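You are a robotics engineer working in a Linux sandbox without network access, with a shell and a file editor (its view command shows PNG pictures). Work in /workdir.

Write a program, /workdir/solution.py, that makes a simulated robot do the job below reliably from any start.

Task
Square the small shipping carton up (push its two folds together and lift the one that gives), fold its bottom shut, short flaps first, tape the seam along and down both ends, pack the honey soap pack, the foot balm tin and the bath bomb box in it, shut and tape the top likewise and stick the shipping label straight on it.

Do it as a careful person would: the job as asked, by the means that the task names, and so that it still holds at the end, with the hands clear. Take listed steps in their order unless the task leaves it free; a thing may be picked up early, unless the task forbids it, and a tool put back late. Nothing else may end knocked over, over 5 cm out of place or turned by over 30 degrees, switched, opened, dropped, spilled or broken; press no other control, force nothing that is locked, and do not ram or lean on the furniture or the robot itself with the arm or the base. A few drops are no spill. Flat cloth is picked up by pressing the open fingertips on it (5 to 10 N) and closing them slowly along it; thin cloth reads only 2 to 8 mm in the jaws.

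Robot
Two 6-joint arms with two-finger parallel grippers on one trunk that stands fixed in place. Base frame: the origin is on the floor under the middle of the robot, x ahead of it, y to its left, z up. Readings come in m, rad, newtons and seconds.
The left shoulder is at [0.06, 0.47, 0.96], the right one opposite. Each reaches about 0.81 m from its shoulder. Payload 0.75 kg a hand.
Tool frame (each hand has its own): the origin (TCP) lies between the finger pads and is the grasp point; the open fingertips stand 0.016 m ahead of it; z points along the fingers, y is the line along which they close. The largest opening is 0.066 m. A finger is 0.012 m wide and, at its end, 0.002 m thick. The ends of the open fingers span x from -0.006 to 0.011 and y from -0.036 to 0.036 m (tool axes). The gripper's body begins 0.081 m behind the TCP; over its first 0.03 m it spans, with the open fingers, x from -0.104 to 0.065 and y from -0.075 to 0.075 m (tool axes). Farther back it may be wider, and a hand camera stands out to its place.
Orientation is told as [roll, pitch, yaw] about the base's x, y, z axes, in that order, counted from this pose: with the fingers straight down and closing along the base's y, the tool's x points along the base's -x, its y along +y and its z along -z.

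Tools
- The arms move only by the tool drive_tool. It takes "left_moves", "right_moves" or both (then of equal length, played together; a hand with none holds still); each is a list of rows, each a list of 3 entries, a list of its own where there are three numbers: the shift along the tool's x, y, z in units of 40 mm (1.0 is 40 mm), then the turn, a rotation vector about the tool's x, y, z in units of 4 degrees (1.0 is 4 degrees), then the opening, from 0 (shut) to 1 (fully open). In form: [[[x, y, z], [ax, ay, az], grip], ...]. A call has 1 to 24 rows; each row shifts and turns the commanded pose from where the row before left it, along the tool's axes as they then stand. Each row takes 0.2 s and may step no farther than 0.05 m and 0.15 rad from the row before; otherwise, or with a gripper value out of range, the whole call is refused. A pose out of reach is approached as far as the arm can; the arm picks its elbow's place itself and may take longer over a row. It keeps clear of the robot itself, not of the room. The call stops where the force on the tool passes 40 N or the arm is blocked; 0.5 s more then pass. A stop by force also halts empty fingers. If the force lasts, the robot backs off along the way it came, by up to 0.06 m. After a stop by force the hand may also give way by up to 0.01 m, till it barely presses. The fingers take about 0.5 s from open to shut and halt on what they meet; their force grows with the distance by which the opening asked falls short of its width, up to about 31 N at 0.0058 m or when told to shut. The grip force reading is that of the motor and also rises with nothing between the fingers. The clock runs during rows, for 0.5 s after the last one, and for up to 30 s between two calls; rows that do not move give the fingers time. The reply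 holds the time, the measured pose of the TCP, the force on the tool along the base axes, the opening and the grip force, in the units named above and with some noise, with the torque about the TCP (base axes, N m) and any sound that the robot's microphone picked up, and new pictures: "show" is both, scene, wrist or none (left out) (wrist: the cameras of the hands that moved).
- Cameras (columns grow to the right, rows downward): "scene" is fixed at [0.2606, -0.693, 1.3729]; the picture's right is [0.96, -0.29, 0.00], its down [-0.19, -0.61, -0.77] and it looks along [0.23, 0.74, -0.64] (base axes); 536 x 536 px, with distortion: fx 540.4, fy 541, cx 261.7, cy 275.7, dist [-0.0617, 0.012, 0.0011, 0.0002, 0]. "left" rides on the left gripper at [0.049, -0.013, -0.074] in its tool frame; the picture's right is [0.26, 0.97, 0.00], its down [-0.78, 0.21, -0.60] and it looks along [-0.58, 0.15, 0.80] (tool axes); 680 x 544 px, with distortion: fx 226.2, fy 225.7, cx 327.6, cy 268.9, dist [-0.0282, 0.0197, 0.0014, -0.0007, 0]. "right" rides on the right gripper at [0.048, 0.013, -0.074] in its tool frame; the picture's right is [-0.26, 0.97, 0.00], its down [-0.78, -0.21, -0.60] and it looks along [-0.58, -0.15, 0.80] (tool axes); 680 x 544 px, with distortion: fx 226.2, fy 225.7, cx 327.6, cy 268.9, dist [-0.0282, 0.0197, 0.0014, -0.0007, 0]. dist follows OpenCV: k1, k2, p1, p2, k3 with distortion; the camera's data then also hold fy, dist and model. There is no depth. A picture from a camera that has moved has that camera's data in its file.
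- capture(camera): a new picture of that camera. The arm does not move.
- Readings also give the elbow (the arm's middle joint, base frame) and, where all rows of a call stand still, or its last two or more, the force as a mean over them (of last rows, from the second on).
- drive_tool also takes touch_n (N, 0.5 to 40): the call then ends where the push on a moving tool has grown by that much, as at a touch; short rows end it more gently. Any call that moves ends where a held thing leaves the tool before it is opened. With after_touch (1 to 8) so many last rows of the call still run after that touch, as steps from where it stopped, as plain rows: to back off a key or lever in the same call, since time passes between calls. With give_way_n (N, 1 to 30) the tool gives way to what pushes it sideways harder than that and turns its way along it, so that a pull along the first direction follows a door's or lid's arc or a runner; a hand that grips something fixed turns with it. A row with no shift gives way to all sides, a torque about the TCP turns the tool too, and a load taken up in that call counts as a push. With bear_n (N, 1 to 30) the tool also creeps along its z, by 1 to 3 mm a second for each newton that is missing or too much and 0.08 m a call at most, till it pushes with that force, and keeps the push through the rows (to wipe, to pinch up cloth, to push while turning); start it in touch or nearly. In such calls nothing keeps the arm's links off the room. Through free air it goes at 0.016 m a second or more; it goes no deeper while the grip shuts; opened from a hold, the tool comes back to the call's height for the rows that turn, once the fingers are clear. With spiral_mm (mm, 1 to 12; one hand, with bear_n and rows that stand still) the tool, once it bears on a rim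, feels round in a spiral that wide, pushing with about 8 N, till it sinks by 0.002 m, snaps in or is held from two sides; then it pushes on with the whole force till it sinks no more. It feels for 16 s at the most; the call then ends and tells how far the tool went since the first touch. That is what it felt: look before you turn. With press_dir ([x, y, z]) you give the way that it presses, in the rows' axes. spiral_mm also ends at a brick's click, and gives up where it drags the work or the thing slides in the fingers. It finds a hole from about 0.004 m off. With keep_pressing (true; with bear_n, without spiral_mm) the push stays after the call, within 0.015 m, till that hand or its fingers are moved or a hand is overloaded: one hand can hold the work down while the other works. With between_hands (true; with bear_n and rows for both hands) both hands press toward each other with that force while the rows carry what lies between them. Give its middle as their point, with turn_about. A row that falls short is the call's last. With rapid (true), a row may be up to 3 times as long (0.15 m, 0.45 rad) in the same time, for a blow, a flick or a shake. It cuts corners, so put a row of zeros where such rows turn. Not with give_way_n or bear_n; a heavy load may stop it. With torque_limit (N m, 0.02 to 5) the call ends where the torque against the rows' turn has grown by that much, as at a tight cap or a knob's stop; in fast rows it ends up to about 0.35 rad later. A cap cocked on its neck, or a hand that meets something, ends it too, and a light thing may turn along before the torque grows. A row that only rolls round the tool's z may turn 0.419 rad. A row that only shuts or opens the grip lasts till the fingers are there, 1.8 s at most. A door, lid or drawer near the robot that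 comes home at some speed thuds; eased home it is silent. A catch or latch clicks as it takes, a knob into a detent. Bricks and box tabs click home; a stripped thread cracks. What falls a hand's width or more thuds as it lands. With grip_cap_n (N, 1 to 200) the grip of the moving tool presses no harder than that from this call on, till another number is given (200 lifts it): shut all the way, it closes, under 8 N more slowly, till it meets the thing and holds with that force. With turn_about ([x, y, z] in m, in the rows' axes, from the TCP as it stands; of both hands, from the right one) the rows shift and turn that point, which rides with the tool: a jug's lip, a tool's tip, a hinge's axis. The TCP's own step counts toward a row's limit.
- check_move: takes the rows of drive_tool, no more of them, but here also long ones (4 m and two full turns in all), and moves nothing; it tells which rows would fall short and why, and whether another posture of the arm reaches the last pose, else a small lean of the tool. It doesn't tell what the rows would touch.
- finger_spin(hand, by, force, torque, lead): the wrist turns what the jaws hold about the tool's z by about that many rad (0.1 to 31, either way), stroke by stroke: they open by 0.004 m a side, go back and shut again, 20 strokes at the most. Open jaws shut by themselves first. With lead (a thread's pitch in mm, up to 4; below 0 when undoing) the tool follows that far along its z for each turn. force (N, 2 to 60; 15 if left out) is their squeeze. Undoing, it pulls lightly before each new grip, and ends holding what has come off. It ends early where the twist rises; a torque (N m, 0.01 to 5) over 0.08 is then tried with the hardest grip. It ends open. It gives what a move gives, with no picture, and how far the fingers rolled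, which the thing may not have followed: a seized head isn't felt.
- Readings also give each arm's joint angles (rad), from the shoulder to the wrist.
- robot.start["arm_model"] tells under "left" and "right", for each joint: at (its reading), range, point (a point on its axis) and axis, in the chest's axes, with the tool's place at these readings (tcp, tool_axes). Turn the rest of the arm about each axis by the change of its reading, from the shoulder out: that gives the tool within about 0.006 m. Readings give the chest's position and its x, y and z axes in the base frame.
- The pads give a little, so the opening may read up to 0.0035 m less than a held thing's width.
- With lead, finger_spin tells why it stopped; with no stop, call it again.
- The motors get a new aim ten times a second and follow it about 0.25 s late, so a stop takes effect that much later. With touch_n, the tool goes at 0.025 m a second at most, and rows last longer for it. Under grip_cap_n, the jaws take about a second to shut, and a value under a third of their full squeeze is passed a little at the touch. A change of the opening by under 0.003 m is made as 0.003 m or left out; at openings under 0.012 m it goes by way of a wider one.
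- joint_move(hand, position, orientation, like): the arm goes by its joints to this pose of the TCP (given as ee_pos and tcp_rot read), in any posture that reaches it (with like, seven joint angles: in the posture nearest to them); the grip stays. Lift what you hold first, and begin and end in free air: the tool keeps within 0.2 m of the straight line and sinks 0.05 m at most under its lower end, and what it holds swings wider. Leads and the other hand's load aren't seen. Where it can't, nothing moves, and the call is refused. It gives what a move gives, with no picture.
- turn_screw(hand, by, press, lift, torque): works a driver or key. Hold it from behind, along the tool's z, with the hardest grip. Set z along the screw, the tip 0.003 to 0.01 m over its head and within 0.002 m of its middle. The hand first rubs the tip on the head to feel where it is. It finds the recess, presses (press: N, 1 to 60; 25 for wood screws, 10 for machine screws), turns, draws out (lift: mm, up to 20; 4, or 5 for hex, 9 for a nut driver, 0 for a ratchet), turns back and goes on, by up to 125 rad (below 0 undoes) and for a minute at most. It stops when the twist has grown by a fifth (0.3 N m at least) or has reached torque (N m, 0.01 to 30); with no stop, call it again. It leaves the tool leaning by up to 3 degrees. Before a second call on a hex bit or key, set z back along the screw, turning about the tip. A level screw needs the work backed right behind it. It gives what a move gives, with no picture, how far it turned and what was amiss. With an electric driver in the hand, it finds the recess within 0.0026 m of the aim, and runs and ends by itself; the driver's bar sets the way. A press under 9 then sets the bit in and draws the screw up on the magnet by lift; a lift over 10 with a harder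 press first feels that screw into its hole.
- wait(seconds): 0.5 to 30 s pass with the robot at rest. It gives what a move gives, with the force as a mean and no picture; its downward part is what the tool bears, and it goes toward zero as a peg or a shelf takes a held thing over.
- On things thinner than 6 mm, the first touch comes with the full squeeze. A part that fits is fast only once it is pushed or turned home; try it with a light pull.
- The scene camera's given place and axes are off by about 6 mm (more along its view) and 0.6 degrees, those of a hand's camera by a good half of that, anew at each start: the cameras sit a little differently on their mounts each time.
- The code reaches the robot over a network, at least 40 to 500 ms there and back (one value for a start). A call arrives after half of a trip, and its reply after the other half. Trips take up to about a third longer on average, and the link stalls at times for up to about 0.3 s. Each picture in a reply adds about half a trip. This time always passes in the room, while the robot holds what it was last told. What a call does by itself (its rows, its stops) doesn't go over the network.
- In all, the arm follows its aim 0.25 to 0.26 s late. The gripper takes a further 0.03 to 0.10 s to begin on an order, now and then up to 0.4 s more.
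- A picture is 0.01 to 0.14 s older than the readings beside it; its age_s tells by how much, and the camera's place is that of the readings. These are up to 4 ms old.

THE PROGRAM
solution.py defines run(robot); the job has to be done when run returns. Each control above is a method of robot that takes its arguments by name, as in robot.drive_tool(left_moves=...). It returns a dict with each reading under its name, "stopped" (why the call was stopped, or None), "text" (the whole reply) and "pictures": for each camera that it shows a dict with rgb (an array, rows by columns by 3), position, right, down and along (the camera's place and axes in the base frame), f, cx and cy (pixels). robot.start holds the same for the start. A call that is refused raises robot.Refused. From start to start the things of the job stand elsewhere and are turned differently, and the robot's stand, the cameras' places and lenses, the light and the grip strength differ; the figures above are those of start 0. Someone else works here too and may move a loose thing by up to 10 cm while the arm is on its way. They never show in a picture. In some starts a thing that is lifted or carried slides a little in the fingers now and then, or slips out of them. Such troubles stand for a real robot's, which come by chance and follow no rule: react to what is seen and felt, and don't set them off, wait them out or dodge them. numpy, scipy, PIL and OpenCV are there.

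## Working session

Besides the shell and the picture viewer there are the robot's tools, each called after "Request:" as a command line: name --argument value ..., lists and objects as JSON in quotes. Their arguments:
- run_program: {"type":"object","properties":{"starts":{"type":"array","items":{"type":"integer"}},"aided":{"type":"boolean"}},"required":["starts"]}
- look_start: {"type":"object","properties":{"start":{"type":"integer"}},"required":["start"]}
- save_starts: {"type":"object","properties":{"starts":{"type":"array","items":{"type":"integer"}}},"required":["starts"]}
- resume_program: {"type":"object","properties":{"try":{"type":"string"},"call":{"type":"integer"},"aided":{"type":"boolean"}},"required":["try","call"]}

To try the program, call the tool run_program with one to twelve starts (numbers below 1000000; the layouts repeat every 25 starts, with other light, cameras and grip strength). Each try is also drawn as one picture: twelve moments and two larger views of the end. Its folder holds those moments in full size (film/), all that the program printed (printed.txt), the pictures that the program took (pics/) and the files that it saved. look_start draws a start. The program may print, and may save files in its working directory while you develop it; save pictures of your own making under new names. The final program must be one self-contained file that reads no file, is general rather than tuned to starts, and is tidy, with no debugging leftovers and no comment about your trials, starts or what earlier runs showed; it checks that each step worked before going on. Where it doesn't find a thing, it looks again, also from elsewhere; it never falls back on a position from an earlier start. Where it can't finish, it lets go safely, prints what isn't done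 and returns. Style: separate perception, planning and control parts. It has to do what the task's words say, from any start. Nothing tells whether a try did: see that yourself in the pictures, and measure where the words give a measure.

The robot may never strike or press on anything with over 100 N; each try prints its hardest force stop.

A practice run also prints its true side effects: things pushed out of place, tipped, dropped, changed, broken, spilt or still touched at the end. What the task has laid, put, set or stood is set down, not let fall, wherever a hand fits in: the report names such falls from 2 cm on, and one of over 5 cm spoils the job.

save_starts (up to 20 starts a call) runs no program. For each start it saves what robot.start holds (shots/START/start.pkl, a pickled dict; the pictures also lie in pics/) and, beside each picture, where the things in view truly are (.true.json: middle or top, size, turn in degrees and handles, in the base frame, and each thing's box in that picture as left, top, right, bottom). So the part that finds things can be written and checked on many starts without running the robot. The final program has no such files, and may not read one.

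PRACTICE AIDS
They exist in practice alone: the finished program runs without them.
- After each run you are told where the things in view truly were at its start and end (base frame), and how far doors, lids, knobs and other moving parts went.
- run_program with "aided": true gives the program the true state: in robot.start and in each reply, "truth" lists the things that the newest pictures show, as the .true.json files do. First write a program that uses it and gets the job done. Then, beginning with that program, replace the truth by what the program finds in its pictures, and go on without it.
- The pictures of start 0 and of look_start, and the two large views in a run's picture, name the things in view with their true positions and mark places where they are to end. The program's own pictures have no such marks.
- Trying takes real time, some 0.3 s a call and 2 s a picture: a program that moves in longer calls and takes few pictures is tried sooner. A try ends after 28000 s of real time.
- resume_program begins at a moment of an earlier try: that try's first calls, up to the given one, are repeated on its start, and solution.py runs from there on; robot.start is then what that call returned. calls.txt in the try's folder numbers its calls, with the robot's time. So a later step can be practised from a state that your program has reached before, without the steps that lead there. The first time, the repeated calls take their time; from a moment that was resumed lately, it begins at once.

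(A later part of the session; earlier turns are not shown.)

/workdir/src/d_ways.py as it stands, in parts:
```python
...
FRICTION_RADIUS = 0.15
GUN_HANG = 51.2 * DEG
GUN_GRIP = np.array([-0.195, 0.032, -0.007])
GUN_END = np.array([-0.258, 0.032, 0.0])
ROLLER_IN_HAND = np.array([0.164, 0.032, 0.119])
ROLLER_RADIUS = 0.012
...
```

```bash
cd /workdir && cat src/d_plan.py
```

```text
from d_ways import *

# ======================================================================
# Planning: postures, ways through free air and choice among ways of working
# ======================================================================

AMPLE = 0.012
ENOUGH = 0.005
LAST_RESORT = 0.001
PARKING_LIFT, PACKING_LIFT = 0.1, 0.185
TILTS = (0, 20, -20, -38, 34, 50)
ASIDE, BETWEEN = np.array([0.5, 0.42]), np.array([0.38, 0.05])
DABS = ((0.03, 0), (0.0, 0), (-0.025, 0), (-0.048, 0), (0.048, 0))
ARRANGEMENTS = list(itertools.product((1, -1), repeat=2))
REST = np.array([5.0, -25.0, 110.0, 0.0, 85.0, -60.0]) * DEG
SURVEY = np.array([[45, 15, 85, 5, 60, 10], [70, -10, 100, -20, 70, 115], [65, 10, 110, -40, 80, -25],
                   [75, -20, 145, 85, -35, 90], [45, 15, 100, 160, -40, -5], [15, 0, 110, -155, -50, -20],
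                   [35, 25, 70, -160, -90, 15], [-10, -5, 120, 0, 65, -90]]) * DEG


def leeway(qs):
    """How far a series of postures keeps from joint limits, jumps, a straight wrist and the own forearm, in m."""
    limits = 0.1 * np.minimum(qs - JOINT_MIN, JOINT_MAX - qs).min()
    smooth = 0.03 * (1.5 - np.abs(np.diff(qs, axis=0)).max(initial=0))
    straight = 0.1 * (np.abs(qs[:, 4]).min() - 0.06)
    cramped = 0.1 * (2.2 - np.abs(qs[:, 4]) - 0.45 * np.maximum(0, np.sign(qs[:, 4]) * -np.cos(qs[:, 5]))).min()
    return min(limits, smooth, straight, cramped)


def sweep(linkage, first, last, width, held):
    """The blocks of an arm, and of what it holds, on the way from one posture to another."""
    found = []
    for q in np.linspace(first, last, 2 + int(np.abs(last - first).max() / (5 * DEG))):
        pose = linkage.forward(q)
        found += [arm_blocks(linkage, q, width), pose.p + held @ pose.R.T]
    return np.concatenate(found)


def halts(linkage, first, last):
    """Postures that cut a swing into pieces over which the hand keeps near a straight line."""
    places = np.array([linkage.forward(q).p for q in np.linspace(first, last, 9)])
    stray = np.linalg.norm(places - np.linspace(places[0], places[-1], 9), axis=1).max()
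    if stray < 0.14 and places[:, 2].min() > places[[0, -1], 2].min() - 0.03:
        return [last]
    middle = (first + last) / 2
    return halts(linkage, first, middle) + halts(linkage, middle, last)


def ways_out(linkage, q):
    """Postures above and behind a posture, by way of which it may be left or reached."""
    pose = linkage.forward(q)
    poses = [pose.but(0.06 * Z), pose.but(0.14 * Z), pose.back(0.06), pose.back(0.06).but(0.1 * Z)]
    found = [other for other in (linkage.nearest(p, q) for p in poses) if other is not None and np.abs(other - q).max() < 1.5]
    return [q] + found + [q - np.array([0, 0.35, 0, 0, 0, 0]), np.concatenate([[q[0] / 2, -0.3, 1.45], q[3:]])]


def route(linkage, start, goal, width, obstacles, held=NOTHING):
    """Postures by which the arm swings clear of the obstacles from one posture to another."""
    outs, ins = ways_out(linkage, start), ways_out(linkage, goal)
    paths = [[start, a, b, goal] for a in outs for b in ins]
    paths += [[start, a, middle, b, goal] for a in outs for b in ins for middle in (outs[-1], ins[-1])]
    paths.sort(key=lambda path: sum(0.3 + np.abs((b - a) * (2, 2, 2, 1, 1, 0.5)).max()
                                    for a, b in zip(path, path[1:]) if a is not b))
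    known = {}

    def room(a, b):
        if (id(a), id(b)) not in known:
            known[id(a), id(b)] = clearance(sweep(linkage, a, b, width, held), obstacles)
        return known[id(a), id(b)]

    tightest = min(room(start, start), room(goal, goal))
    for wanted in (0.025, 0.012, 0.004):
        for path in paths:
            if all(room(a, b) >= min(wanted, room(a, a) - 0.002, room(b, b) - 0.002) and room(b, b) >= min(wanted, tightest)
                   for a, b in zip(path, path[1:])):
                return [q for a, b in zip(path, path[1:]) if a is not b for q in halts(linkage, a, b)]
    raise Failed("no free way for the arm")


def spot_of(carton):
    return np.append(carton.middle[:2], carton.azimuth)


def apart(spot, other):
    return np.linalg.norm((spot - other) * (1, 1, 0.002))


class Stroke:
    """A way that a hand can follow: its postures, the blocks of the arm at each, and the least room it leaves.

    The partner is the other hand's stroke, and the places are those of the thing that is moved.
    """

    def __init__(self, room, hand=None, way=None, postures=None, blocks=None, partner=None, places=()):
        self.room, self.hand, self.way = room, hand, way
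        self.postures, self.blocks, self.partner, self.places = postures, blocks, partner, places

    @property
    def hands(self):
        return {self.hand} | (set() if self.partner is None else self.partner.hands)

    @property
    def swept(self):
        return np.concatenate([self.blocks.reshape(-1, 8, 3), NOTHING if self.partner is None else self.partner.swept]
                              + [place.blocks() for place in self.places])


def best(strokes, wanted=AMPLE):
    """The first stroke with the room that is wanted, or else the one with the most."""
    top = Stroke(-1.0)
    for stroke in strokes:
        top = max(top, stroke, key=lambda one: one.room)
        if top.room >= wanted:
            break
    return top


class Planner:
    """Chooses among ways, and chooses where the carton is to stand for them."""

    def __init__(self, world):
        self.world = world
        self.linkage = {hand: world.rig.linkage(hand) for hand in HANDS}
        self.fixed = np.concatenate([TRUNK, world.leaflet.blocks()])
        self.gun = gun_in_hand()
        self.floor, self.shunned, self.refused = -1.0, [], []

    def obstacles(self, moved):
        """The fixed things, and the loose ones but for the carton and those that are named as moved."""
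        return np.concatenate([self.fixed] + [thing.bulk() for name, thing in self.world.things.items()
                                              if name not in ("carton", LABEL.name, *moved)])

    def granted(self, hand, postures):
        """The room to the trunk as the robot reckons it from its uncorrected readings; it refuses to go where there is none."""
        wariness = 0.006 * sum(np.abs(postures - q).max(1).min() < 0.4 for one, q in self.refused if one == hand)
        return clearance(np.concatenate([body_blocks(Linkage(hand), q) for q in postures]), TRUNK) - wariness

    def strokes(self, hand, ways, near=NOTHING, partner=None, together=False, held=NOTHING, others=NOTHING, places=(), moved=()):
        """Strokes along the ways. The fingers may touch what is near; the partner moves along or has ended its way."""
        linkage, near, around = self.linkage[hand], np.concatenate([near, TABLE_TOP]), self.obstacles(moved)
        others = np.concatenate([around, others])
        for way in ways:
            slack = min([AMPLE if partner is None else partner.room] + [linkage.slack(pose) for pose in way])
            if slack <= max(self.floor, 0.0):
                yield Stroke(slack - AMPLE)
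                continue
            for qs in np.unwrap([linkage.postures(pose) for pose in way], axis=0).swapaxes(0, 1):
                room = min([slack, leeway(qs)] + [LAST_RESORT for q in self.shunned if np.abs(qs[0] - q).max() < 0.1])
                if room <= max(self.floor, 0.0):
                    yield Stroke(room - AMPLE)
                    continue
                bodies = np.array([body_blocks(linkage, q) for q in qs])
                blocks = np.concatenate([bodies, [np.concatenate([finger_blocks(p), p.p + held @ p.R.T]) for p in way]], 1)
                room = min(room, clearance(blocks.reshape(-1, 8, 3), others, AMPLE),
                           clearance(bodies.reshape(-1, 8, 3), near, AMPLE) + 0.008)
                if room > self.floor and clearance(bodies.reshape(-1, 8, 3), TRUNK) < 0.04:
                    room = min(room, self.granted(hand, qs))
                if places and room > self.floor:
                    allowance = max(0.002, 0.008 - clearance(places[0].blocks(), around, AMPLE))
                    room = min(room, clearance(np.concatenate([place.blocks() for place in places]), around, AMPLE) + allowance)
                if partner is not None and room > self.floor:
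                    pairs = zip(blocks, partner.blocks) if together else [(blocks.reshape(-1, 8, 3), partner.blocks[-1])]
                    room = min([room] + [clearance(a, b, 0.025) - 0.005 for a, b in pairs])
                yield Stroke(room, hand, way, qs, blocks, partner, places)

    def pair(self, first, second):
        """The best stroke of those that second gives for each of the first strokes as its partner."""
        return best(stroke for one in first
                    for stroke in (second(one) if one.room > max(self.floor, 0.0) else [one]))

    def both(self, left_ways, right_ways, places):
        """The right hand's stroke, with the left hand's as its partner that moves along."""
        right_ways = list(right_ways)
        return self.pair(self.strokes("left", left_ways, places=places),
                         lambda left: self.strokes("right", right_ways, NOTHING, left, True, places=places))

    def watch(self, hand, point, distance, obstacles):
        return best(self.strokes(hand, watch_ways(hand, point, distance), others=obstacles + 0.03 * Z))

    def putting(self, hand, grip, lift, obstacles=NOTHING, moved=GOODS_NAMES):
        return best(self.strokes(hand, [[grip.but(lift * Z), grip]], others=obstacles, moved=moved))

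    def transfer(self, good, goals, lift, obstacles, moved):
        """The stroke that takes one of the goods to the first goal, given with its grip, that a hand can bring it to."""
        picks = {}

        def strokes():
            for (goal, grip), hand in ((pair, hand) for pair in itertools.islice(goals, 700) for hand in HANDS):
                if self.putting(hand, grip, lift, obstacles, moved).room <= 0:
                    continue
                for k, twin in sorted(enumerate(twins(good)), key=lambda one: -one[1].R[:, 0] @ goal.R[:, 0]):
                    pick = grip.carried(goal, twin)
                    key = hand, k, round(pick.R[2, 0], 2)
                    if key not in picks:
                        picks[key] = self.putting(hand, pick.but(width=OPEN), lift, obstacles, moved).room
                    if picks[key] > 0:
                        places = carry(twin, goal, lift)
                        yield from self.strokes(hand, [transfer_way(pick, places)], others=obstacles, places=places, moved=moved)

        return best(strokes(), ENOUGH)

    def arranging(self, carton, arrangement):
        """The room that the left hand has to bring the goods into the carton in an arrangement."""
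        return min(max(self.putting("left", grip, PACKING_LIFT).room for _, grip in slots(carton, good, arrangement))
                   for good in GOODS)

    def arrangement(self, carton):
        return max(ARRANGEMENTS, key=lambda one: self.arranging(carton, one))

    def packing(self, carton):
        yield Stroke(self.arranging(carton, self.arrangement(carton)))

    def packing_in(self, good, carton, arrangement, moved=()):
        return self.transfer(good, slots(carton, good, arrangement), PACKING_LIFT, carton.blocks(), [good.name, *moved])

    def free_places(self, good, near):
        """Places for one of the goods on the free table, the nearest to a point first."""
        spots = map(np.array, itertools.product(np.arange(0.22, 0.63, 0.025), np.arange(-0.15, 0.55, 0.025)))
        taken = np.concatenate([self.obstacles([good.name]), self.world.carton.blocks()])
        for spot, yaw in itertools.product(sorted(spots, key=lambda one: np.linalg.norm(one - near)), (0, 45, 90, 135)):
            if yaw < max(good.symmetry, 1):
                goal = good.centred(spot, about_z((azimuth_of(SHOULDER["left"][:2] - spot) + yaw) * DEG)).resting(TABLE + 0.002)
                if self.world.margin(goal.blocks()) > 0.02 and clearance(goal.blocks(), taken) > 0.03:
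                    yield goal

    def putting_down(self, good, goals):
        grips = ((twin, grip_on(twin, tilt)) for goal in goals for tilt in TILTS for twin in twins(goal))
        return self.transfer(good, grips, PARKING_LIFT, self.world.carton.blocks(), [good.name])

    def parking(self, good, carton, moved):
        """The stroke that takes one of the goods to where it is out of the way and can be packed from later.

        If no hand reaches both places, the stroke takes it to where the left hand can go on with it.
        """
        arrangement = self.arrangement(carton)
        aside = (goal for goal in self.free_places(good, ASIDE) if self.packing_in(goal, carton, arrangement, moved).room > ENOUGH)
        between = (goal for goal in self.free_places(good, BETWEEN) if np.linalg.norm(goal.p - good.p) > 0.05
                   and self.putting("left", grip_on(goal, 20).but(width=OPEN), PARKING_LIFT, moved=[good.name]).room > ENOUGH)
        return best((self.putting_down(good, goals) for goals in (itertools.islice(aside, 12), between)), 0.8 * ENOUGH)

    def drag(self, carton, goal):
        """The stroke that turns the flat carton toward a goal by one of its corners, or else shifts it there."""
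        yaw = np.clip(goal.azimuth - carton.azimuth, -30, 30)
        corners = [np.array([x, 0, z]) for x in (0.165, -0.165) for z in (0.105, -0.105, 0.0)] if abs(yaw) > 2.5 else []
        turns = sorted(((trailing_places(carton, pin, share * yaw), pin) for pin in corners for share in (1, 0.5)),
                       key=lambda one: apart(spot_of(one[0][-1]) * (1, 1, 3), spot_of(goal) * (1, 1, 3)))
        shifts = [(carry(carton, carton.centred(carton.middle + share * (goal.middle - carton.middle)), 0.0), along * X)
                  for share in (1, 0.5) for along in (0.0, 0.05, -0.05)]
        return best((stroke for places, pin in turns + shifts for hand in HANDS[::-1]
                     if min(self.world.margin(np.array([place.middle + place.R @ pin, place.middle])) for place in places) > 0.015
                     for stroke in self.strokes(hand, drag_ways(places, pin), places=places)), ENOUGH)

    def opening(self, carton):
        """The right hand's stroke that first opens the flat carton, with the left hand's stop as its partner."""
        return self.pair(self.strokes("left", [stop_way(carton)]),
                         lambda stop: self.strokes("right", [opening_way(carton)], partner=stop))

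    def bending(self, carton):
        """The right hand's stroke that opens the carton wide, with the left hand's stop as its partner."""
        stop = best(self.strokes("left", [stop_way(carton) + stop_leaving_way(carton)]))
        stroke = best(self.strokes("right", [sum(bending_ways(carton), [])]))
        stroke.partner, stroke.room = stop, min(stroke.room, stop.room)
        return stroke

    def lugging(self, carton, *goals, lift=0.0, flip=np.zeros(3)):
        """The stroke of a hand that takes the carton by a flap to the first of the goals that it can."""
        blocks, pinches = carton.blocks(), []
        for hand, side in (("left", NEAR), ("right", FAR), ("left", LEFT), ("right", RIGHT)):
            for way in pinch_ways(carton, side, (0.0, 0.025, -0.025, 0.034, -0.034), (0, 20, -20, 35, -35, 48, -48)):
                if (carton.flap(side) < 20 and best(self.strokes(hand, [way])).room > max(self.floor, 0.0)
                        and clearance(way[1].p + HAND_BODY @ way[1].R.T, blocks, 0.01) > 0.003):
                    pinches.append((hand, way))
        return best((stroke for goal in goals if pinches for places in [carry(carton, goal, lift, flip)] for hand, way in pinches
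                     for stroke in self.strokes(hand, [lugging_way(way, places)], places=places)), 0.008)

    def caging(self, carton, goal):
        """Both hands slide the shut carton to a goal."""
        places = carry(carton, goal, 0.0)
        return self.both(*(corner_ways(places, hand, (45, 30, 60), 0.005, 7) for hand in HANDS), places)

    def moving(self, carton, goal):
        """The stroke that brings the carton to a goal, or else the first of two that do."""
        mover = self.drag if carton.flat else self.caging if carton.shut else self.lugging
        direct = mover(carton, goal)
        if direct.room > ENOUGH / 2:
            return direct
        ends = spot_of(carton), spot_of(goal)
        shifts = itertools.product(np.arange(-0.12, 0.07, 0.03), np.arange(-0.12, 0.13, 0.04), range(-60, 61, 20))
        vias = (carton.placed(spot, spot[2]) for spot in sorted((np.mean(ends, 0) + shift for shift in shifts),
                                                                key=lambda one: sum(apart(one, end) ** 2 for end in ends)))
        for via in itertools.islice((via for via in vias if self.footing(via) > 0), 60):
            first = mover(carton, via)
            if first.room > ENOUGH / 2 and mover(via, goal).room > ENOUGH / 2:
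                return first
        return direct

    def shaping(self, shapes, left, right):
        """Both hands pinch opposite flaps and take the carton through these shapes."""
        return self.both(shaping_ways(shapes, left), shaping_ways(shapes, right), shapes)

    def truing(self, carton):
        return self.shaping([carton, carton.bent(0, 90 + 2 * np.sign(90 - carton.fold)).centred(carton.middle)], NEAR, FAR)

    def splaying(self, carton):
        start = carton.flap([LEFT, RIGHT])
        return self.shaping([carton.folded([LEFT, RIGHT], start + f * (-75 - start)) for f in steps(0, 1, 0.2)], LEFT, RIGHT)

    def turning(self, carton):
        """Both hands squeeze the carton and turn it over."""
        return best(self.both(*(corner_ways(places, hand, (20,), TURNING_AXIS, 12) for hand in HANDS), places)
                    for places in (turning_places(carton, sense) for sense in (1, -1)))

    def standing_up(self, carton, station):
        """The stroke that stands the lying carton up, at its station or near it. As it may sag in the pinch,
        places come first to which it gets well clear of the feeder."""
        nearby = (station.placed(carton.middle + (x, y, 0), carton.azimuth + yaw)
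                  for yaw, x, y in itertools.product((30, 60, 0, -30), (0, 0.035, -0.05), (0.05, 0, -0.05, 0.12)))
        flip, feeder = -np.pi / 2 * X, self.world.things[FEEDER.name].blocks()
        goals = sorted((goal for goal in (station, *nearby) if self.footing(goal) > 0),
                       key=lambda goal: -min(clearance(place.blocks(), feeder) for place in carry(carton, goal, 0.025, flip)[2:]))
        return best((self.lugging(carton, *goals, lift=lift, flip=flip) for lift in (0.025, 0.06)), ENOUGH / 2)

    def squaring(self, carton, station):
        yield self.opening(carton)
        yield self.bending(carton.bent(0, 20))
        slid = carton.at(carton.p - 0.03 * carton.R[:, 0])
        shapes = [place.bent(0, fold).blocks() for place in (carton, slid) for fold in (20, 60, 100, 135)]
        yield Stroke(clearance(np.concatenate(shapes), self.obstacles(())) - 0.004)
        for slide in (0.025, 0.005):
            yield self.standing_up(carton.at(carton.p - slide * carton.R[:, 0]).bent(0, SPRUNG_BACK), station)

    def hooking(self, carton, side):
        return best(self.strokes("left" if side == NEAR else "right", [hook_way(carton, side)]))

    def short_flap(self, carton, side):
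        """One hand pinches another flap, then the other hand hooks the short flap."""
        hook = self.hooking(carton, side)
        if hook.room <= max(self.floor, 0.0):
            return hook
        pinches = pinch_ways(carton, FAR, (0.04, 0.025)) if side == NEAR else pinch_ways(carton, LEFT, (0.06, 0.03, 0.0))
        return self.pair(self.strokes(OTHER[hook.hand], pinches, carton.blocks()),
                         lambda pinch: self.strokes(hook.hand, [hook.way], partner=pinch))

    def long_flaps(self, carton):
        """One hand folds its flap and stays on it while the other folds its own. A pinch braces a first flap that is fresh."""
        near = carton.folded([RIGHT, LEFT], 90).blocks()
        first, second = sorted((("right", RIGHT), ("left", LEFT)), key=lambda one: carton.flap(one[1]) < BENT)

        def at(place):
            def forks(hand, side, partner=None):
                return self.strokes(hand, fork_ways(carton, side, place), near, partner)

            pinches = self.strokes("left", pinch_ways(carton, LEFT, (-place,)), near)
            leading = best(forks(*first)) if carton.flap(first[1]) > BENT else self.pair(pinches, lambda one: forks(*first, one))
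            return self.pair([leading], lambda one: forks(*second, one))

        return best(map(at, (0.0, -0.03)))

    def hold(self, carton):
        return best(self.strokes("left", hold_ways(carton), carton.folded(range(4), 90).blocks()))

    def taping(self, carton):
        """The gun's stroke from the far to the near end, as the gun was last seen to hang."""
        way = [pose for coming, rolling in tape_ways(carton, self.gun) for pose in coming + rolling]
        return best(self.strokes("right", [way], carton.blocks(), held=self.gun.bulk(), moved=[GUN.name]))

    def steady(self, carton, taping):
        """The left hand's stroke that holds the carton while the gun goes over its second half."""
        return best(self.strokes("left", steady_ways(carton), carton.blocks(), others=taping.blocks[10:].reshape(-1, 8, 3)))

    def fetching(self, gun):
        return best(self.strokes("right", gun_ways(gun), others=self.world.carton.blocks(), moved=[GUN.name]))

    def salvaging(self, gun, facing):
        return best(self.strokes("right", salvaging_ways(gun, facing), others=self.world.carton.blocks(), moved=[GUN.name]))

    def tugging(self, gun, home):
        return best((stroke for hand in HANDS[::-1] for stroke in self.strokes(
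            hand, tugging_ways(gun, hand, home.middle), gun.bulk(), others=self.world.carton.blocks(), moved=[GUN.name])), ENOUGH)

    def laying_down(self, home, facing):
        places = (home.at(home.p - nearer * home.R[:, 0], about_z(yaw * DEG) @ home.R)
                  for yaw, nearer in itertools.product((0, 15, -15), (0.0, 0.025, 0.05)))
        return best(self.strokes("right", (laying_down_way(place, facing) for place in places), moved=[GUN.name]), ENOUGH)

    def peeling(self, label, carton):
        """The left hand's stroke that takes the label off the feeder, in a grip with which it can be laid, too."""
        def with_laying(stroke):
            if stroke.room > max(self.floor, 0.0):
                laying = self.laying(carton, label_in_hand(label, stroke.way[2]))
                stroke.room = min(stroke.room, laying.room, self.dabbing(carton, DABS[:1], laying).room if laying.way else 0.0)
            return stroke

        feeder = self.world.things[FEEDER.name].blocks()
        return best(map(with_laying, self.strokes("left", peeling_ways(label), feeder, others=carton.blocks(), moved=[FEEDER.name])), 0.008)

    def laying(self, carton, label):
        return best(self.strokes("left", [laying_way(carton, label)], carton.blocks()))

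    def dabbing(self, carton, places, laying=None):
        """The right hand's stroke that presses the label on; the left hand may still hold it."""
        holder = NOTHING if laying is None else laying.blocks[-4:].reshape(-1, 8, 3)
        return best(self.strokes("right", dabbing_ways(carton, places), carton.blocks(), others=holder))

    def labelling(self, carton):
        yield self.dabbing(carton, DABS)
        yield self.peeling(self.world.things[LABEL.name], carton)

    def short_flaps(self, carton):
        square = carton.bent(0, 90).centred(carton.middle)
        if carton.flap(FAR) < LEVEL:
            yield self.short_flap(square.folded(NEAR, 90), FAR)
        if carton.flap(NEAR) < LEVEL:
            yield self.short_flap(square, NEAR)
            yield self.truing(carton)

    def sealing(self, carton):
        shut = carton.folded(range(4), 90)
        taping = self.taping(shut)
        yield taping
        yield self.hold(shut)
        yield self.steady(shut, taping) if taping.way else taping
        if min(carton.flap([RIGHT, LEFT])) < BENT:
            yield self.long_flaps(carton.folded([FAR, NEAR], 90))

    def footing(self, carton):
        """The room that a standing carton has to the table's edges and to the fixed things."""
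        blocks, overhang = carton.blocks(), 0.055 if carton.shut or carton.angles[5] > BENT else 0.02
        return min((self.world.margin(blocks[:4]) + overhang) / 2, clearance(blocks, self.obstacles(()), AMPLE))

    def room_for(self, carton, work, floor=-1.0):
        """The least room in a piece of work; the count stops as soon as it is down to the floor."""
        self.floor, room = floor, self.footing(carton)
        strokes = work(carton)
        while room > floor and (stroke := next(strokes, None)):
            room = min(room, stroke.room)
        self.floor = -1.0
        return room

    def station(self, carton, work, azimuths):
        """The carton turned and shifted to a place nearby where the work has room, and that room."""
        def room_at(spot, floor):
            return self.room_for(carton.placed(spot, spot[2]), work, floor)

        top = here = spot_of(carton)
        room = self.room_for(carton, work)
        spots = list(map(np.array, itertools.product(np.arange(0.28, 0.58, 0.03), np.arange(-0.32, 0.2, 0.03), azimuths)))
        for size in (None, 0.015, 0.015, 0.008, 0.008):
            if size:
                spots = [top + np.array(step) * (size, size, 400 * size) for step in itertools.product((-1, 0, 1), repeat=3)]
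            for spot in sorted(spots, key=lambda one: apart(one, here)):
                if room < 0.008 and (found := room_at(spot, floor := max(room, -0.03) + 0.0005)) > floor:
                    top, room = spot, found
        floor = min(room, 0.008) - 0.002
        for step in np.diag([0.01, 0.01, 3.0]):
            up, down = (len(list(itertools.takewhile(lambda k: room_at(top + k * way, floor) > floor, (1, 2, 3))))
                        for way in (step, -step))
            top = top + step * (up - down) / 2
        return carton.placed(top, top[2]), room
```

```bash
cd /workdir && sed -n 294,377p src/d_ways.py && sed -n 1,122p src/g_job.py
```

```text
        grip = Pose(end, axes(fingers, facing * gun.R[:, 0]), 0.056)
        grip = grip.but(max(0.0, TABLE + 0.003 - finger_blocks(grip)[..., 2].min()) * Z)
        if abs(fingers @ gun.R[:, 0]) < 0.8 and grip.p[2] < end[2] + 0.015:
            yield [grip.back(0.07), grip, grip.but(pull + 0.005 * Z), grip.but(pull).back(0.07)]


def dangling_gun(facing):
    """The gun in tool axes, as it hangs by the end of its handle."""
    R = np.stack([Z, facing * Y, -facing * X], 1)
    return GUN.at(-R @ GUN_END, R)


def laying_down_way(home, facing):
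    """Swing the dangling gun's nose forward, stand it on the table, and lower the handle round it."""
    arc = [on_handle_end(home.at(home.p, home.R @ about_y(a * DEG)).resting(), home.R[:, 0], ramp(a, (20, 0), (75, 50)), facing)
           for a in steps(75, 4, 11)]
    return [arc[-1].but(0.29 * Z), arc[0].but(0.03 * Z)] + arc + [arc[-1].but(0.1 * Z)]


def gun_in_hand():
    """The tape gun in tool axes, as it hangs from a hand that took it from above."""
    nose = np.array([np.sin(GUN_HANG), 0, np.cos(GUN_HANG)])
    return GUN_FROM_AHEAD.at(ROLLER_IN_HAND, np.stack([nose, -Y, cross(nose, -Y)], 1))


def tape_ways(carton, gun):
    """The legs of a taping stroke for a gun given in tool axes: up the far wall, along the top, down the near wall.

    Each leg is the way up to where the roller is just off the card, and the way over which it rolls.
    """
    seam, end = carton.R[:, 0], LENGTH / 2 + CARD + ROLLER_RADIUS

    def roller(along, up, lean, push=(0, 0)):
        c, s = np.cos(lean * DEG), np.sin(lean * DEG)
        nose, roll = s * seam - c * Z, c * seam + s * Z
        R = np.stack([nose, roll, cross(nose, roll)], 1) @ gun.R.T
        return Pose(seam_point(carton, along, 0, up) - R @ gun.p, R, 0.0, push[0] * seam + push[1] * Z)

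    far = ([roller(end + 0.015, 0.06, -5).but(-0.03 * carton.across), roller(end + 0.022, -0.02, -8), roller(end + 0.012, -0.063, -10)],
           [roller(end, up, -10, (-force, 0)) for up, force in ((-0.063, 6.5), (-0.012, 6.5), (-0.003, 4))])
    top = ([roller(end + 0.003, 0.022, -8), roller(0.1, 0.024, -6), roller(0.1, 0.017, -5)],
           [roller(along, ROLLER_RADIUS, lean, (0, -8)) for along, lean in ((0.1, -5), (0.055, 0), (-0.005, 8), (-0.055, 10), (-0.104, 10))])
    near = ([roller(-0.104, 0.022, 35), roller(-end - 0.012, 0.02, 50), roller(-end - 0.012, -0.006, 57)],
            [roller(-end, up, 57, (6.5, 0)) for up in (-0.006, -0.065)])
    return far, top, near, ([roller(-0.15, -0.065, 40), roller(-0.18, -0.03, 25), roller(-0.19, 0.04, 10)], [])


def peeling_ways(label):
    """Onto the label's free end, and up and over the feeder so that it peels off."""
    ahead = label.R[:, 0]
    for swerve, elevation, roll in itertools.product((0, -20, -35, 20), (20, 30), (-90, 90)):
        R = aim(azimuth_of(ahead), elevation, roll)
        grip = Pose(label.p - 0.055 * ahead + 0.005 * Z, R @ about_y(swerve * DEG * np.sign(R[2, 1])), 0.024)
        yield ([grip.but(-0.035 * ahead + 0.04 * Z), grip.but(-0.03 * ahead + 0.012 * Z), grip]
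               + [grip.but(x * ahead + z * Z) for x, z in ((0.002, 0.015), (0.012, 0.04), (0.025, 0.07), (0.025, 0.1), (0, 0.15))])


def label_in_hand(label, grip):
    """The peeled label in tool axes: it stands out from between the pads, and droops."""
    R = label.R @ about_y(np.arccos(abs(grip.R[2, 1])) + LABEL_DROOP)
    return label.at(grip.p + 0.055 * R[:, 0], R).carried(grip, ORIGIN)


def label_place(carton):
    """The label as it is to lie on the carton: along the seam, on the left flap."""
    return LABEL.at(seam_point(carton, 0, LABEL_ASIDE), carton.R)


def laying_way(carton, label):
    """Touch down with the far end of a label given in tool axes, lower the held end round it, and draw the fingers out."""
    seam, end = carton.R[:, 0], label_place(carton).p + 0.057 * carton.R[:, 0]
    R = carton.R @ about_y(LABEL_HANG * DEG) @ label.R.T
    arc = [Pose(end + 0.111 * (np.sin(a * DEG) * Z - np.cos(a * DEG) * seam) + 0.002 * Z, R, 0.0) for a in steps(LABEL_HANG, 6, 9)]
    loose = arc[-1].but(0.004 * Z, 0.012)
    return [arc[0].but(0.04 * Z)] + arc + [loose, loose.but(-0.04 * seam + 0.006 * Z), loose.but(-0.05 * seam + 0.07 * Z)]


def dabbing_ways(carton, places):
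    """The shut fingertips over places along the label, and down on each."""
    label = label_place(carton)
    for elevation, swerve, roll in itertools.product((60, 48), (20, 0, 40), (0, 180, 90, -90)):
        R = aim(carton.azimuth + 90 + swerve, elevation, roll)
        spots = [tip_at(label.p + label.R @ (along, across, 0.003), R, 0.0) for along, across in places]
        yield [spots[0].but(0.05 * Z)] + [spot.but(lift * Z) for spot in spots for lift in (0.014, 0.0, 0.014)]
from f_work import *

# ======================================================================
# The job, step by step
# ======================================================================

SQUARE = 68
ATTEMPTS = 4
OPENING_FORCES = (19, 22, 25, 16, 25)
RIPS_ON_AN_END = 2
EMPTY = 0.012
LYING_AZIMUTHS = (-110, -100, -90, -80, -70, -60)
SEALING_AZIMUTHS = (-20, -28, -36, -44, -52)


class Job(Worker):
    """Each step starts from what is known of the things, so that it can be taken up again after a failure."""

    def __init__(self, robot):
        super().__init__(robot)
        self.gun_home = self.arrangement = None

    def square_up(self):
        for force in OPENING_FORCES:
            if self.carton.flat:
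                self.bring(lambda carton: self.plan.squaring(carton, self.folding_station), LYING_AZIMUTHS)
                stroke = self.ready("carton", self.plan.opening)
                with self.changing(self.carton.bent(0, 20), self.carton.bent(0, 40)):
                    self.open_out(stroke, force)
            elif self.carton.fold < SQUARE:
                stroke = self.ready("carton", self.plan.bending)
                slid = self.carton.at(self.carton.p - 0.025 * self.carton.R[:, 0])
                with self.changing(slid.bent(0, 90), self.carton.bent(0, 65), self.carton.bent(0, 40)):
                    self.bend(stroke)
            else:
                return
        raise Failed("the carton does not stay open")

    def open_out(self, stroke, force):
        """Push the two folds together, and lift the far one."""
        self.follow(stroke, 1, step=0.006)
        found = self.control.press(left=-10 * Z, right=-13 * Z)
        _, _, outside, *way = (pose.but(found["right"]) for pose in opening_way(self.carton, force))
        self.control.follow(step=0.008, hold=1, right=outside)
        self.control.follow(step=0.008, right=way, left=bracing(stop_pose(self.carton, 70).but(found["left"]), way))
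        self.control.follow(left=stroke.partner.way[0], right=way[-1].but(0.04 * Z))

    def bend(self, stroke):
        """Open the carton far beyond square, so that it springs back to square."""
        carton = self.carton
        half, square, beyond = bending_ways(carton)
        self.follow(stroke, 1, step=0.006)
        found = self.control.press(left=-8 * Z)["left"]
        stop, *leaving = (pose.but(found) for pose in stop_leaving_way(carton))
        first = stop_pose(carton, 70).but(found) if carton.fold < 45 else stop
        self.control.follow(step=0.01, right=half[2:], left=bracing(first, half[2:]))
        self.control.follow(step=0.01, angle=0.15, right=square, left=bracing(stop, square))
        found = self.control.press(0.008, right=beyond[0].push - square[-1].push)["right"]
        self.control.follow(left=leaving)
        self.control.follow(step=0.008, right=[pose.but(found) for pose in beyond])

    def stand_up(self):
        """Stand the squared carton on its top flaps."""
        def standing_up(carton):
            return self.plan.standing_up(carton, self.folding_station)

        for _ in range(3):
            if self.carton.R[2, 2] > 0.9:
                return
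            if standing_up(self.carton).room <= 2 * LAST_RESORT:
                self.bring(lambda carton: iter([standing_up(carton)]), LYING_AZIMUTHS)
            stroke = self.ready("carton", standing_up)
            with self.changing(stroke.places[-1]):
                self.lug(stroke)
        raise Failed("the carton does not stand")

    def fold_short_flaps(self):
        for _ in range(6):
            sides = [side for side in (NEAR, FAR) if self.carton.flap(side) < LEVEL]
            if not sides:
                return
            self.bring(self.plan.short_flaps, FOLDING_AZIMUTHS)
            if len(sides) == 2 and abs(self.carton.fold - 90) > 3:
                stroke = self.ready("carton", self.plan.truing)
                with self.changing(stroke.places[-1].bent(0, 90)):
                    self.lug(stroke)
            else:
                stroke = self.ready("carton", lambda carton: self.plan.short_flap(carton, sides[0]))
                with self.changing(self.carton.folded(sides[0], 90)):
                    self.hook(stroke, sides[0])
                self.note(self.carton.folded(sides[0], short_flap_angle(self.carton, sides[0], self.views)))
        raise Failed("the short flaps do not stay down")

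    def crease(self, hand, way, braced=True):
        """Push a flap over; the other hand holds against it."""
        brace = {OTHER[hand]: bracing(self.arm[OTHER[hand]].pose, way)} if braced else {}
        self.control.steer(unit((way[3].tip - way[0].tip) * (1, 1, 0)), **{hand: way}, **brace)
        self.control.follow(step=0.008, **{one: poses[-1] for one, poses in {hand: way, **brace}.items()})

    def hook(self, stroke, side):
        """Pinch one flap, see how that has shifted the carton, and bend a short flap far in."""
        hand, brace = stroke.hand, stroke.partner
        self.pinch(brace)
        grip = self.arm[brace.hand].pose
        afresh = self.plan.hooking(confirm(self.carton, self.look(*CAMERAS)) or self.carton, side)
        way = afresh.way if afresh.room > 0 else stroke.way
        self.crease(hand, way[1:])
        self.control.wait(4)
        back = [pose.but(push=(0, 0, 0)) for pose in way[-2::-1]]
        self.control.follow(**{hand: back, brace.hand: bracing(grip, back)})
        self.control.grip(**{brace.hand: PINCH_OPENING})
        self.control.follow(**{brace.hand: brace.way[0]})

    def fold_long_flaps(self):
        for _ in range(3):
            if self.carton.shut:
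                return
            self.bring(self.plan.sealing, SEALING_AZIMUTHS)
            stroke = self.ready("carton", self.plan.long_flaps)
            with self.changing(*(self.carton.folded(sides, AJAR) for sides in ([RIGHT, LEFT], RIGHT, LEFT))):
                self.fork(stroke.partner.partner, stroke.partner, stroke)
        raise Failed("the long flaps do not stay down")
```

```bash
cd /workdir && cat src/f_work.py
```

```text
from e_ctl import *

# ======================================================================
# Seeing, planning and moving together: the means that all steps share
# ======================================================================

UNSEEN = np.array([box((172, 1000), (-1000, 1000), (700, 850)), box((600, 1000), (-800, 300), (700, 1020))])
CAMERAS = ("scene",) + HANDS
FOLDING_AZIMUTHS = (-25, -35, -45, -55, -65, -75, -85)
PACKING_AZIMUTHS = (-15, -30, -45, -60, -75, -90)


class Worker:
    """Keeps track of the things, of what the hands hold (in tool axes) and of which hands must not be moved."""

    def __init__(self, robot):
        self.control, self.world, self.plan = Control(robot), World(), None
        self.arm = self.control.arm
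        self.held, self.way_back, self.busy, self.unparked = {}, {}, set(), set(GOODS_NAMES)
        self.folding_station = self.packing_station = self.views = None
        self.outcomes = ()

    @property
    def carton(self):
        return self.world.carton

    def note(self, thing):
        self.world.things[thing.name] = thing
        return thing

    def arm_space(self, hand):
        """The blocks of an arm and of what it holds."""
        load = self.held[hand].carried(ORIGIN, self.arm[hand].now).bulk() if hand in self.held else NOTHING
        return np.concatenate([self.arm[hand].blocks(), load])

    def on_table(self):
        away = {LABEL.name} | {thing.name for thing in self.held.values()}
        return np.concatenate([thing.bulk() for name, thing in self.world.things.items() if name not in away])

    def travel(self, hand, q):
        """Swing an arm through free air to a posture; the other arm gives way if it is idle."""
        arm, other = self.arm[hand], OTHER[hand]
        held = self.held[hand].bulk() if hand in self.held else NOTHING
        if other not in self.busy and clearance(sweep(arm.linkage, q, q, OPEN, held), self.arm_space(other)) < 0.015:
            self.rest(other)
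        room = [UNSEEN, TRUNK[:1]] if self.plan is None else [TABLE_TOP, self.plan.fixed, self.on_table()]
        for posture in route(arm.linkage, arm.aim, q, arm.pose.width, np.concatenate(room + [self.arm_space(other)]), held):
            self.control.swing(hand, posture)

    def rest(self, *hands):
        for hand in hands:
            if np.abs(self.arm[hand].aim - REST).max() > 0.01:
                self.travel(hand, REST)

    def look(self, *cameras):
        self.control.wait(0.5)
        arms = np.concatenate([arm.blocks() for arm in self.arm.values()])
        return [self.world.view(arms, camera, *self.control.picture(camera)) for camera in cameras]

    def looks_around(self, hands):
        """Views from one survey posture after another."""
        for q in SURVEY:
            for hand in hands:
                self.travel(hand, q)
                yield from self.look(hand)
                self.rest(hand) if self.plan else None

    def survey(self):
        """Look at the table from many sides, to correct the arms and cameras and to find everything."""
        self.rest(*HANDS)
        views = self.look(*CAMERAS)
        for hand in HANDS:
            views += self.looks_around([hand])
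            self.rest(hand)
        missing = self.world.survey(views)
        if missing:
            raise Failed("not found: " + ", ".join(missing))
        self.plan = Planner(self.world)
        for hand in HANDS:
            self.arm[hand].calibrate(self.plan.linkage[hand])
        self.choose_stations()

    def choose_stations(self):
        """Where the carton is to stand for its short flaps and for packing, once the goods are out of the way."""
        cleared = copy.copy(self.world)
        cleared.things = {name: thing for name, thing in self.world.things.items() if name not in GOODS_NAMES}
        plan, tube = Planner(cleared), Carton().bent(0, 90).standing(np.array([0.39, -0.02]), -50)
        self.folding_station = plan.station(tube, plan.short_flaps, FOLDING_AZIMUTHS)[0]
        open_box = self.folding_station.folded(range(4), 90).upended().folded([RIGHT, LEFT], SPLAYED)
        self.packing_station = plan.station(open_box.placed(self.folding_station.middle, -50), plan.packing, PACKING_AZIMUTHS)[0]

    def watch(self, point, distance=Thing.viewing_distance):
        """Views of a point from the scene camera and from both hands, the idle ones brought up to it."""
        for hand in HANDS:
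            if hand not in self.busy and hand not in self.held:
                stroke = self.plan.watch(hand, point, distance, np.concatenate([self.on_table(), self.arm_space(OTHER[hand])]))
                if stroke.room > 0:
                    self.begin(stroke, settle=False)
        return self.look(*CAMERAS)

    def find(self, *guesses):
        """A thing that is expected in one of these states, looked for from more and more places."""
        views = self.watch(self.note(guesses[0]).middle, guesses[0].viewing_distance)
        more = self.looks_around([hand for hand in HANDS if hand not in self.busy and hand not in self.held])
        while (found := locate(guesses, views)) is None:
            added = list(itertools.islice(more, 2))
            if not added:
                raise Failed(f"the {guesses[0].name} is not to be found")
            views += added
        self.views = views
        return self.note(found)

    def find_carton(self):
        self.find(*self.outcomes, self.carton)
        self.outcomes = ()

    @contextlib.contextmanager
    def changing(self, *outcomes):
        """Work that should leave the carton in one of these states, the likeliest first; a look tells in which."""
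        self.outcomes = outcomes
        yield
        self.find_carton()

    @contextlib.contextmanager
    def trying(self, stroke):
        """If this fails, other than by a slip, then the next plan prefers another stroke."""
        try:
            yield
        except Failed as failure:
            if SLIPPED not in str(failure):
                self.plan.shunned.append(stroke.postures[0])
            raise

    def begin(self, stroke, settle=True):
        """Bring the hands to where a stroke and its partner begin."""
        if stroke.way is None:
            raise Failed("the work is out of reach")
        if stroke.partner is not None and stroke.partner.hand not in self.busy:
            self.begin(stroke.partner)
            if stroke.partner.partner is not None:
                return
        hand, arm, start = stroke.hand, self.arm[stroke.hand], stroke.way[0]
        if np.abs(arm.aim - stroke.postures[0]).max() > 0.15 or not arm.known:
            with self.trying(stroke):
                self.travel(hand, stroke.postures[0])
        self.control.follow(**{hand: start.but(width=arm.pose.width if hand in self.held else None)})
        if settle:
            self.control.settle(hand)

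    def make_way(self, stroke):
        """Get an idle arm out of the space that a stroke needs."""
        if stroke.room <= 0:
            raise Failed("the work is out of reach")
        self.rest(*(hand for hand in HANDS if hand not in stroke.hands | self.busy
                    and clearance(self.arm_space(hand), stroke.swept) < 0.025))

    def ready(self, name, planning):
        """Bring the hands to the start of a stroke on a thing, and correct the stroke by a look from there."""
        vouched = None
        for _ in range(4):
            thing = self.world.things[name]
            stroke = planning(thing)
            self.make_way(stroke)
            self.begin(stroke)
            seen = confirm(thing, self.look(*CAMERAS)) or vouched
            if seen is None:
                found = self.find(*thing.lies())
                vouched = found if np.linalg.norm(found.middle - thing.middle) < 0.008 else None
            elif (stroke := planning(self.note(seen))).room > 0:
                self.begin(stroke)
                return stroke
        raise Failed(f"the {name} does not stay in reach")

    def follow(self, stroke, part, **options):
        """Take a hand along a part of its stroke, and its partner along the same part."""
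        self.control.follow(**{one.hand: one.way[part] for one in (stroke, stroke.partner) if one}, **options)

    def grasp(self, stroke, width):
        """Go down onto a thing of this width, and shut the jaws on it."""
        with self.trying(stroke):
            self.control.follow(step=0.01, **{stroke.hand: stroke.way[1]})
            if np.linalg.norm(self.arm[stroke.hand].lag) > 0.012:
                raise Failed("a hand has met something on its way")
        self.control.grip(**{stroke.hand: 0.0})
        self.check_grip(stroke.hand, width)

    def take(self, name, planning):
        """Grip one of the goods; the stroke that goes on from there."""
        stroke = self.ready(name, planning)
        hand, (_, grip, lifted) = stroke.hand, stroke.way[:3]
        self.grasp(stroke, lifted.width - 0.004)
        self.held[hand], self.way_back[hand] = stroke.places[0].carried(grip, ORIGIN), stroke
        self.arm[hand].load = GOODS_WEIGHT, np.zeros(3)
        return stroke

    def check_grip(self, hand, width):
        if abs(self.arm[hand].width - width) > 0.007:
            raise Failed(f"the {hand} hand does not hold what it should")

    def let_go(self, hand, width):
        self.control.grip(**{hand: width})
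        self.held.pop(hand, None)
        self.arm[hand].load = None

    def put_back(self, hand):
        """Lower what a hand holds onto the place that it was taken from."""
        arm, stroke = self.arm[hand], self.way_back[hand]
        above, grip, high = stroke.way[:3]
        self.travel(hand, stroke.postures[2])
        self.control.settle(hand)
        self.control.follow(**{hand: grip.toward(high, 0.5).but(width=0.0)})
        arm.load = min(arm.load, GUN_HALF_LIFTED, key=lambda load: load[0])
        self.control.follow(step=0.008, **{hand: grip.but(0.004 * Z, 0.0)})
        arm.load = None
        self.let_go(hand, grip.width)
        self.control.follow(**{hand: above.but(0.04 * Z)})

    def move_good(self, name, planning):
        stroke = self.take(name, planning)
        hand, way = stroke.hand, stroke.way
        self.control.follow(**{hand: [pose.but(width=0.0) for pose in way[2:-2]]})
        self.check_grip(hand, way[-1].width - 0.004)
        self.control.settle(hand)
        self.control.follow(step=0.01, **{hand: way[-2].but(width=0.0)})
        self.let_go(hand, way[-1].width + 0.003)
        self.control.follow(**{hand: way[-1].but(width=way[-1].width + 0.003)})
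        return self.note(stroke.places[-1])

    def parking(self, good):
        return self.plan.parking(good, self.packing_station, self.unparked)

    def parked(self, good):
        """Whether one of the goods lies beside the carton's stations, where it can be packed from."""
        station = self.packing_station
        return (good.p[1] > station.middle[1] + 0.18
                and self.plan.packing_in(good, station, self.plan.arrangement(station), self.unparked).room > ENOUGH / 2)

    def park(self, name):
        """Put one of the goods aside on the table."""
        for _ in range(3):
            if self.parked(self.find(*self.move_good(name, self.parking).resting().lies())):
                return

    def clear_table(self):
        """Put the goods aside, the leftmost first, unless they lie as well where they are."""
        for good in sorted((thing for name, thing in self.world.things.items() if name in GOODS_NAMES), key=lambda one: -one.p[1]):
            stroke = self.parking(good)
            if stroke.room > 0 and not (self.parked(good) and np.linalg.norm(good.p[:2] - ASIDE) <
                                        np.linalg.norm(stroke.places[-1].p[:2] - ASIDE) + 0.04):
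                self.park(good.name)
            self.unparked.discard(good.name)

    def pinch(self, *strokes):
        """Close the hands on the flaps that they stand over."""
        self.control.follow(step=0.01, **{stroke.hand: stroke.way[1] for stroke in strokes})
        self.control.grip(**{stroke.hand: 0.0 for stroke in strokes})

    def lug(self, stroke):
        """Move the carton, or its flaps, by one pinch or by two."""
        strokes = [one for one in (stroke, stroke.partner) if one]
        self.pinch(*strokes)
        self.control.follow(step=0.012, angle=0.06, hold=2,
                            **{one.hand: [pose.but(width=0.0) for pose in one.way[2:-1]] for one in strokes})
        self.control.grip(**{one.hand: PINCH_OPENING for one in strokes})
        self.follow(stroke, -1)

    def drag(self, stroke):
        hand, way = stroke.hand, stroke.way
        self.control.follow(step=0.01, **{hand: way[1]})
        found = self.control.press(**{hand: -7 * Z})[hand]
        pull = 3 * (way[-2].p - way[1].p) / max(0.02, np.linalg.norm(way[-2].p - way[1].p))
        self.control.follow(step=0.01, **{hand: [pose.but(found, push=pull - 7 * Z) for pose in way[2:-1]]})
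        self.control.follow(**{hand: self.arm[hand].now.but(0.05 * Z, 0.0)})

    def clamp(self, stroke):
        """Move the shut carton between the two hands."""
        self.follow(stroke, slice(1, 3), step=0.008, hold=2)
        self.follow(stroke, slice(3, -2), step=0.012, angle=0.07, hold=1)
        self.follow(stroke, slice(-2, None), step=0.01)

    def bring(self, work, azimuths, goal=None):
        """Move the carton until a piece of work can be done where it is, by way of a goal if one is given."""
        for attempt in range(9):
            room = self.plan.room_for(self.carton, work)
            arrived = goal is not None and apart(spot_of(self.carton), spot_of(goal)) < 0.012
            if room > (0.0 if arrived or attempt > 4 else ENOUGH):
                return
            if goal is None or arrived:
                goal, most = self.plan.station(self.carton, work, azimuths)
                if most <= max(room + 0.002, 0.0):
                    break
            if self.plan.moving(self.carton, goal).room <= 0:
                break
            stroke = self.ready("carton", lambda carton: self.plan.moving(carton, carton.placed(goal.middle, goal.azimuth)))
            with self.changing(stroke.places[-1]):
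                (self.drag if self.carton.flat else self.clamp if self.carton.shut else self.lug)(stroke)
        if self.plan.room_for(self.carton, work) <= 0:
            raise Failed("the carton cannot be brought into reach")
```

```bash
cd /workdir && sed -i 's/^GUN_HANG = 51.2 \* DEG/GUN_HANG = 42.5 * DEG/; s/^ROLLER_IN_HAND = np.array(\[0.164, 0.032, 0.119\])/ROLLER_IN_HAND = np.array([0.141, 0.031, 0.144])/' src/d_ways.py && sed -n 10,17p src/d_ways.py && export OMP_NUM_THREADS=1 && (HANG=low timeout 560 python3 dev/dry.py 3 7 20 21 24 5 4 11 16 0 1 2 6 8 9 10 12 13 14 15 17 18 19 22 23 > /tmp/dry_low2.txt 2>&1; cut -c1-150 /tmp/dry_low2.txt; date)
```

```text
PINCH_OPENING = 0.036
FRICTION_RADIUS = 0.15
GUN_HANG = 42.5 * DEG
GUN_GRIP = np.array([-0.195, 0.032, -0.007])
GUN_END = np.array([-0.258, 0.032, 0.0])
ROLLER_IN_HAND = np.array([0.141, 0.031, 0.144])
ROLLER_RADIUS = 0.012
GUN_HANDLE = 0.02
3 OK cpu 51 sim 1336 S(41,-2,-65) P(38,2,-60) | ho(49,42) fo(59,42) ba(49,32) | drag(49,-24,-90) drag(42,-19,-90) |32s lug(41,-2,-65) | | lug(42,-6,-3
7 OK cpu 55 sim 1340 S(42,-2,-45) P(38,2,-45) | fo(49,35) ba(59,35) ho(39,32) | drag(39,-31,-88) drag(39,-31,-90) drag(36,-20,-90) |36s lug(39,-10,-30
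20 OK cpu 45 sim 1310 S(47,-2,-65) P(43,5,-63) | ho(49,40) ba(59,40) fo(39,40) | drag(46,-21,-91) |26s lug(46,-6,-61) | lug(46,-4,-75) | lug(48,-10,-4
21 OK cpu 42 sim 1328 S(46,-2,-85) P(46,8,-63) | ho(49,42) ba(59,42) fo(49,32) | drag(48,-16,-82) |24s lug(50,-1,-52) | lug(49,-1,-66) | lug(49,-11,-4
24 OK cpu 47 sim 1339 S(47,-2,-65) P(43,5,-63) | fo(49,42) ho(57,37) ba(44,35) | drag(49,-18,-85) drag(48,-18,-82) |23s lug(47,-8,-53) | lug(46,-4,-75
5 OK cpu 49 sim 1301 S(39,-2,-50) P(37,1,-45) | fo(49,32) ba(59,32) ho(37,5) ho(39,30) | drag(38,-31,-100) drag(34,-27,-100) |30s lug(36,-5,-40) | | l
11 OK cpu 42 sim 1325 S(39,-2,-50) P(37,1,-45) | ho(49,42) ba(59,42) fo(49,32) | drag(38,-23,-94) |17s lug(34,-8,-34) | lug(35,-4,-38) | lug(35,-5,-27
16 OK cpu 41 sim 1357 S(41,-2,-65) P(38,2,-60) | ho(49,37) fo(59,37) ba(37,5) ba(39,37) | drag(37,-20,-75) drag(33,-22,-94) drag(37,-20,-94) |23s lug(
4 OK cpu 97 sim 1393 S(43,-7,-84) P(39,7,-90) | ho(49,37) ba(59,37) fo(39,5) fo(39,37) | drag(43,-27,-83) |38s lug(45,-12,-113) | lug(43,-7,-84) | lug
0 OK cpu 26 sim 1274 S(46,-2,-58) P(42,5,-60) | ba(49,42) ho(44,35) fo(59,42) | | lug(46,-2,-58) | | lug(47,-11,-43) | | | clamp(47,-11,-112) | lug(44
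1 OK cpu 50 sim 1331 S(41,-2,-65) P(38,2,-60) | ho(49,42) ba(59,42) fo(49,32) | drag(41,-29,-90) drag(37,-22,-90) |27s lug(41,-17,-120) | lug(37,-10,-
2 OK cpu 48 sim 1317 S(42,-2,-45) P(38,2,-45) | ho(49,42) ba(59,42) fo(49,32) | drag(42,-22,-100) drag(39,-24,-100) |30s lug(40,-9,-40) | lug(40,-4,-4
8 OK cpu 49 sim 1331 S(44,-2,-46) P(42,5,-60) | ho(49,27) ba(62,27) fo(37,27) | drag(42,-29,-96) drag(38,-24,-96) |28s lug(42,-9,-125) | lug(40,-8,-84
6 OK cpu 67 sim 1349 S(42,-2,-45) P(38,2,-45) | ho(49,22) ba(37,25) fo(37,5) fo(62,25) | drag(36,-33,-90) drag(39,-22,-90) |36s lug(34,-8,-90) | lug(3
9 OK cpu 63 sim 1430 S(46,-2,-58) P(42,5,-60) | ho(49,40) ba(59,40) fo(39,40) | drag(51,-22,-97) drag(53,-22,-88) drag(52,-22,-84) drag(52,-22,-82) dr
12 OK cpu 49 sim 1301 S(44,-2,-46) P(42,5,-60) | ba(49,42) ho(57,37) fo(47,32) | drag(39,-23,-90) |25s lug(43,-8,-120) | lug(40,-8,-84) | lug(43,-8,-3
10 OK cpu 110 sim 1381 S(36,-5,-45) P(34,-2,-46) | ba(49,32) ho(59,32) fo(37,5) fo(39,32) | drag(39,-27,-90) drag(32,-17,-90) drag(31,-8,-90) <square_
13 OK cpu 33 sim 1299 S(42,-2,-45) P(38,2,-45) | ho(49,42) ba(59,42) fo(39,42) | drag(41,-23,-97) |18s lug(42,-2,-45) | | lug(42,-6,-36) | | | clamp(4
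14 OK cpu 40 sim 1342 S(39,-2,-50) P(37,1,-45) | ho(49,35) ba(59,35) fo(37,5) fo(39,35) | drag(35,-27,-102) |16s lug(32,-5,-72) | lug(35,-5,-75) | lug
15 OK cpu 42 sim 1279 S(44,-2,-46) P(42,5,-60) | ho(49,27) ba(62,27) fo(37,27) | drag(39,-24,-95) |24s lug(39,-19,-95) | lug(40,-8,-84) | lug(43,-8,-3
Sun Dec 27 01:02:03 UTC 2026
```

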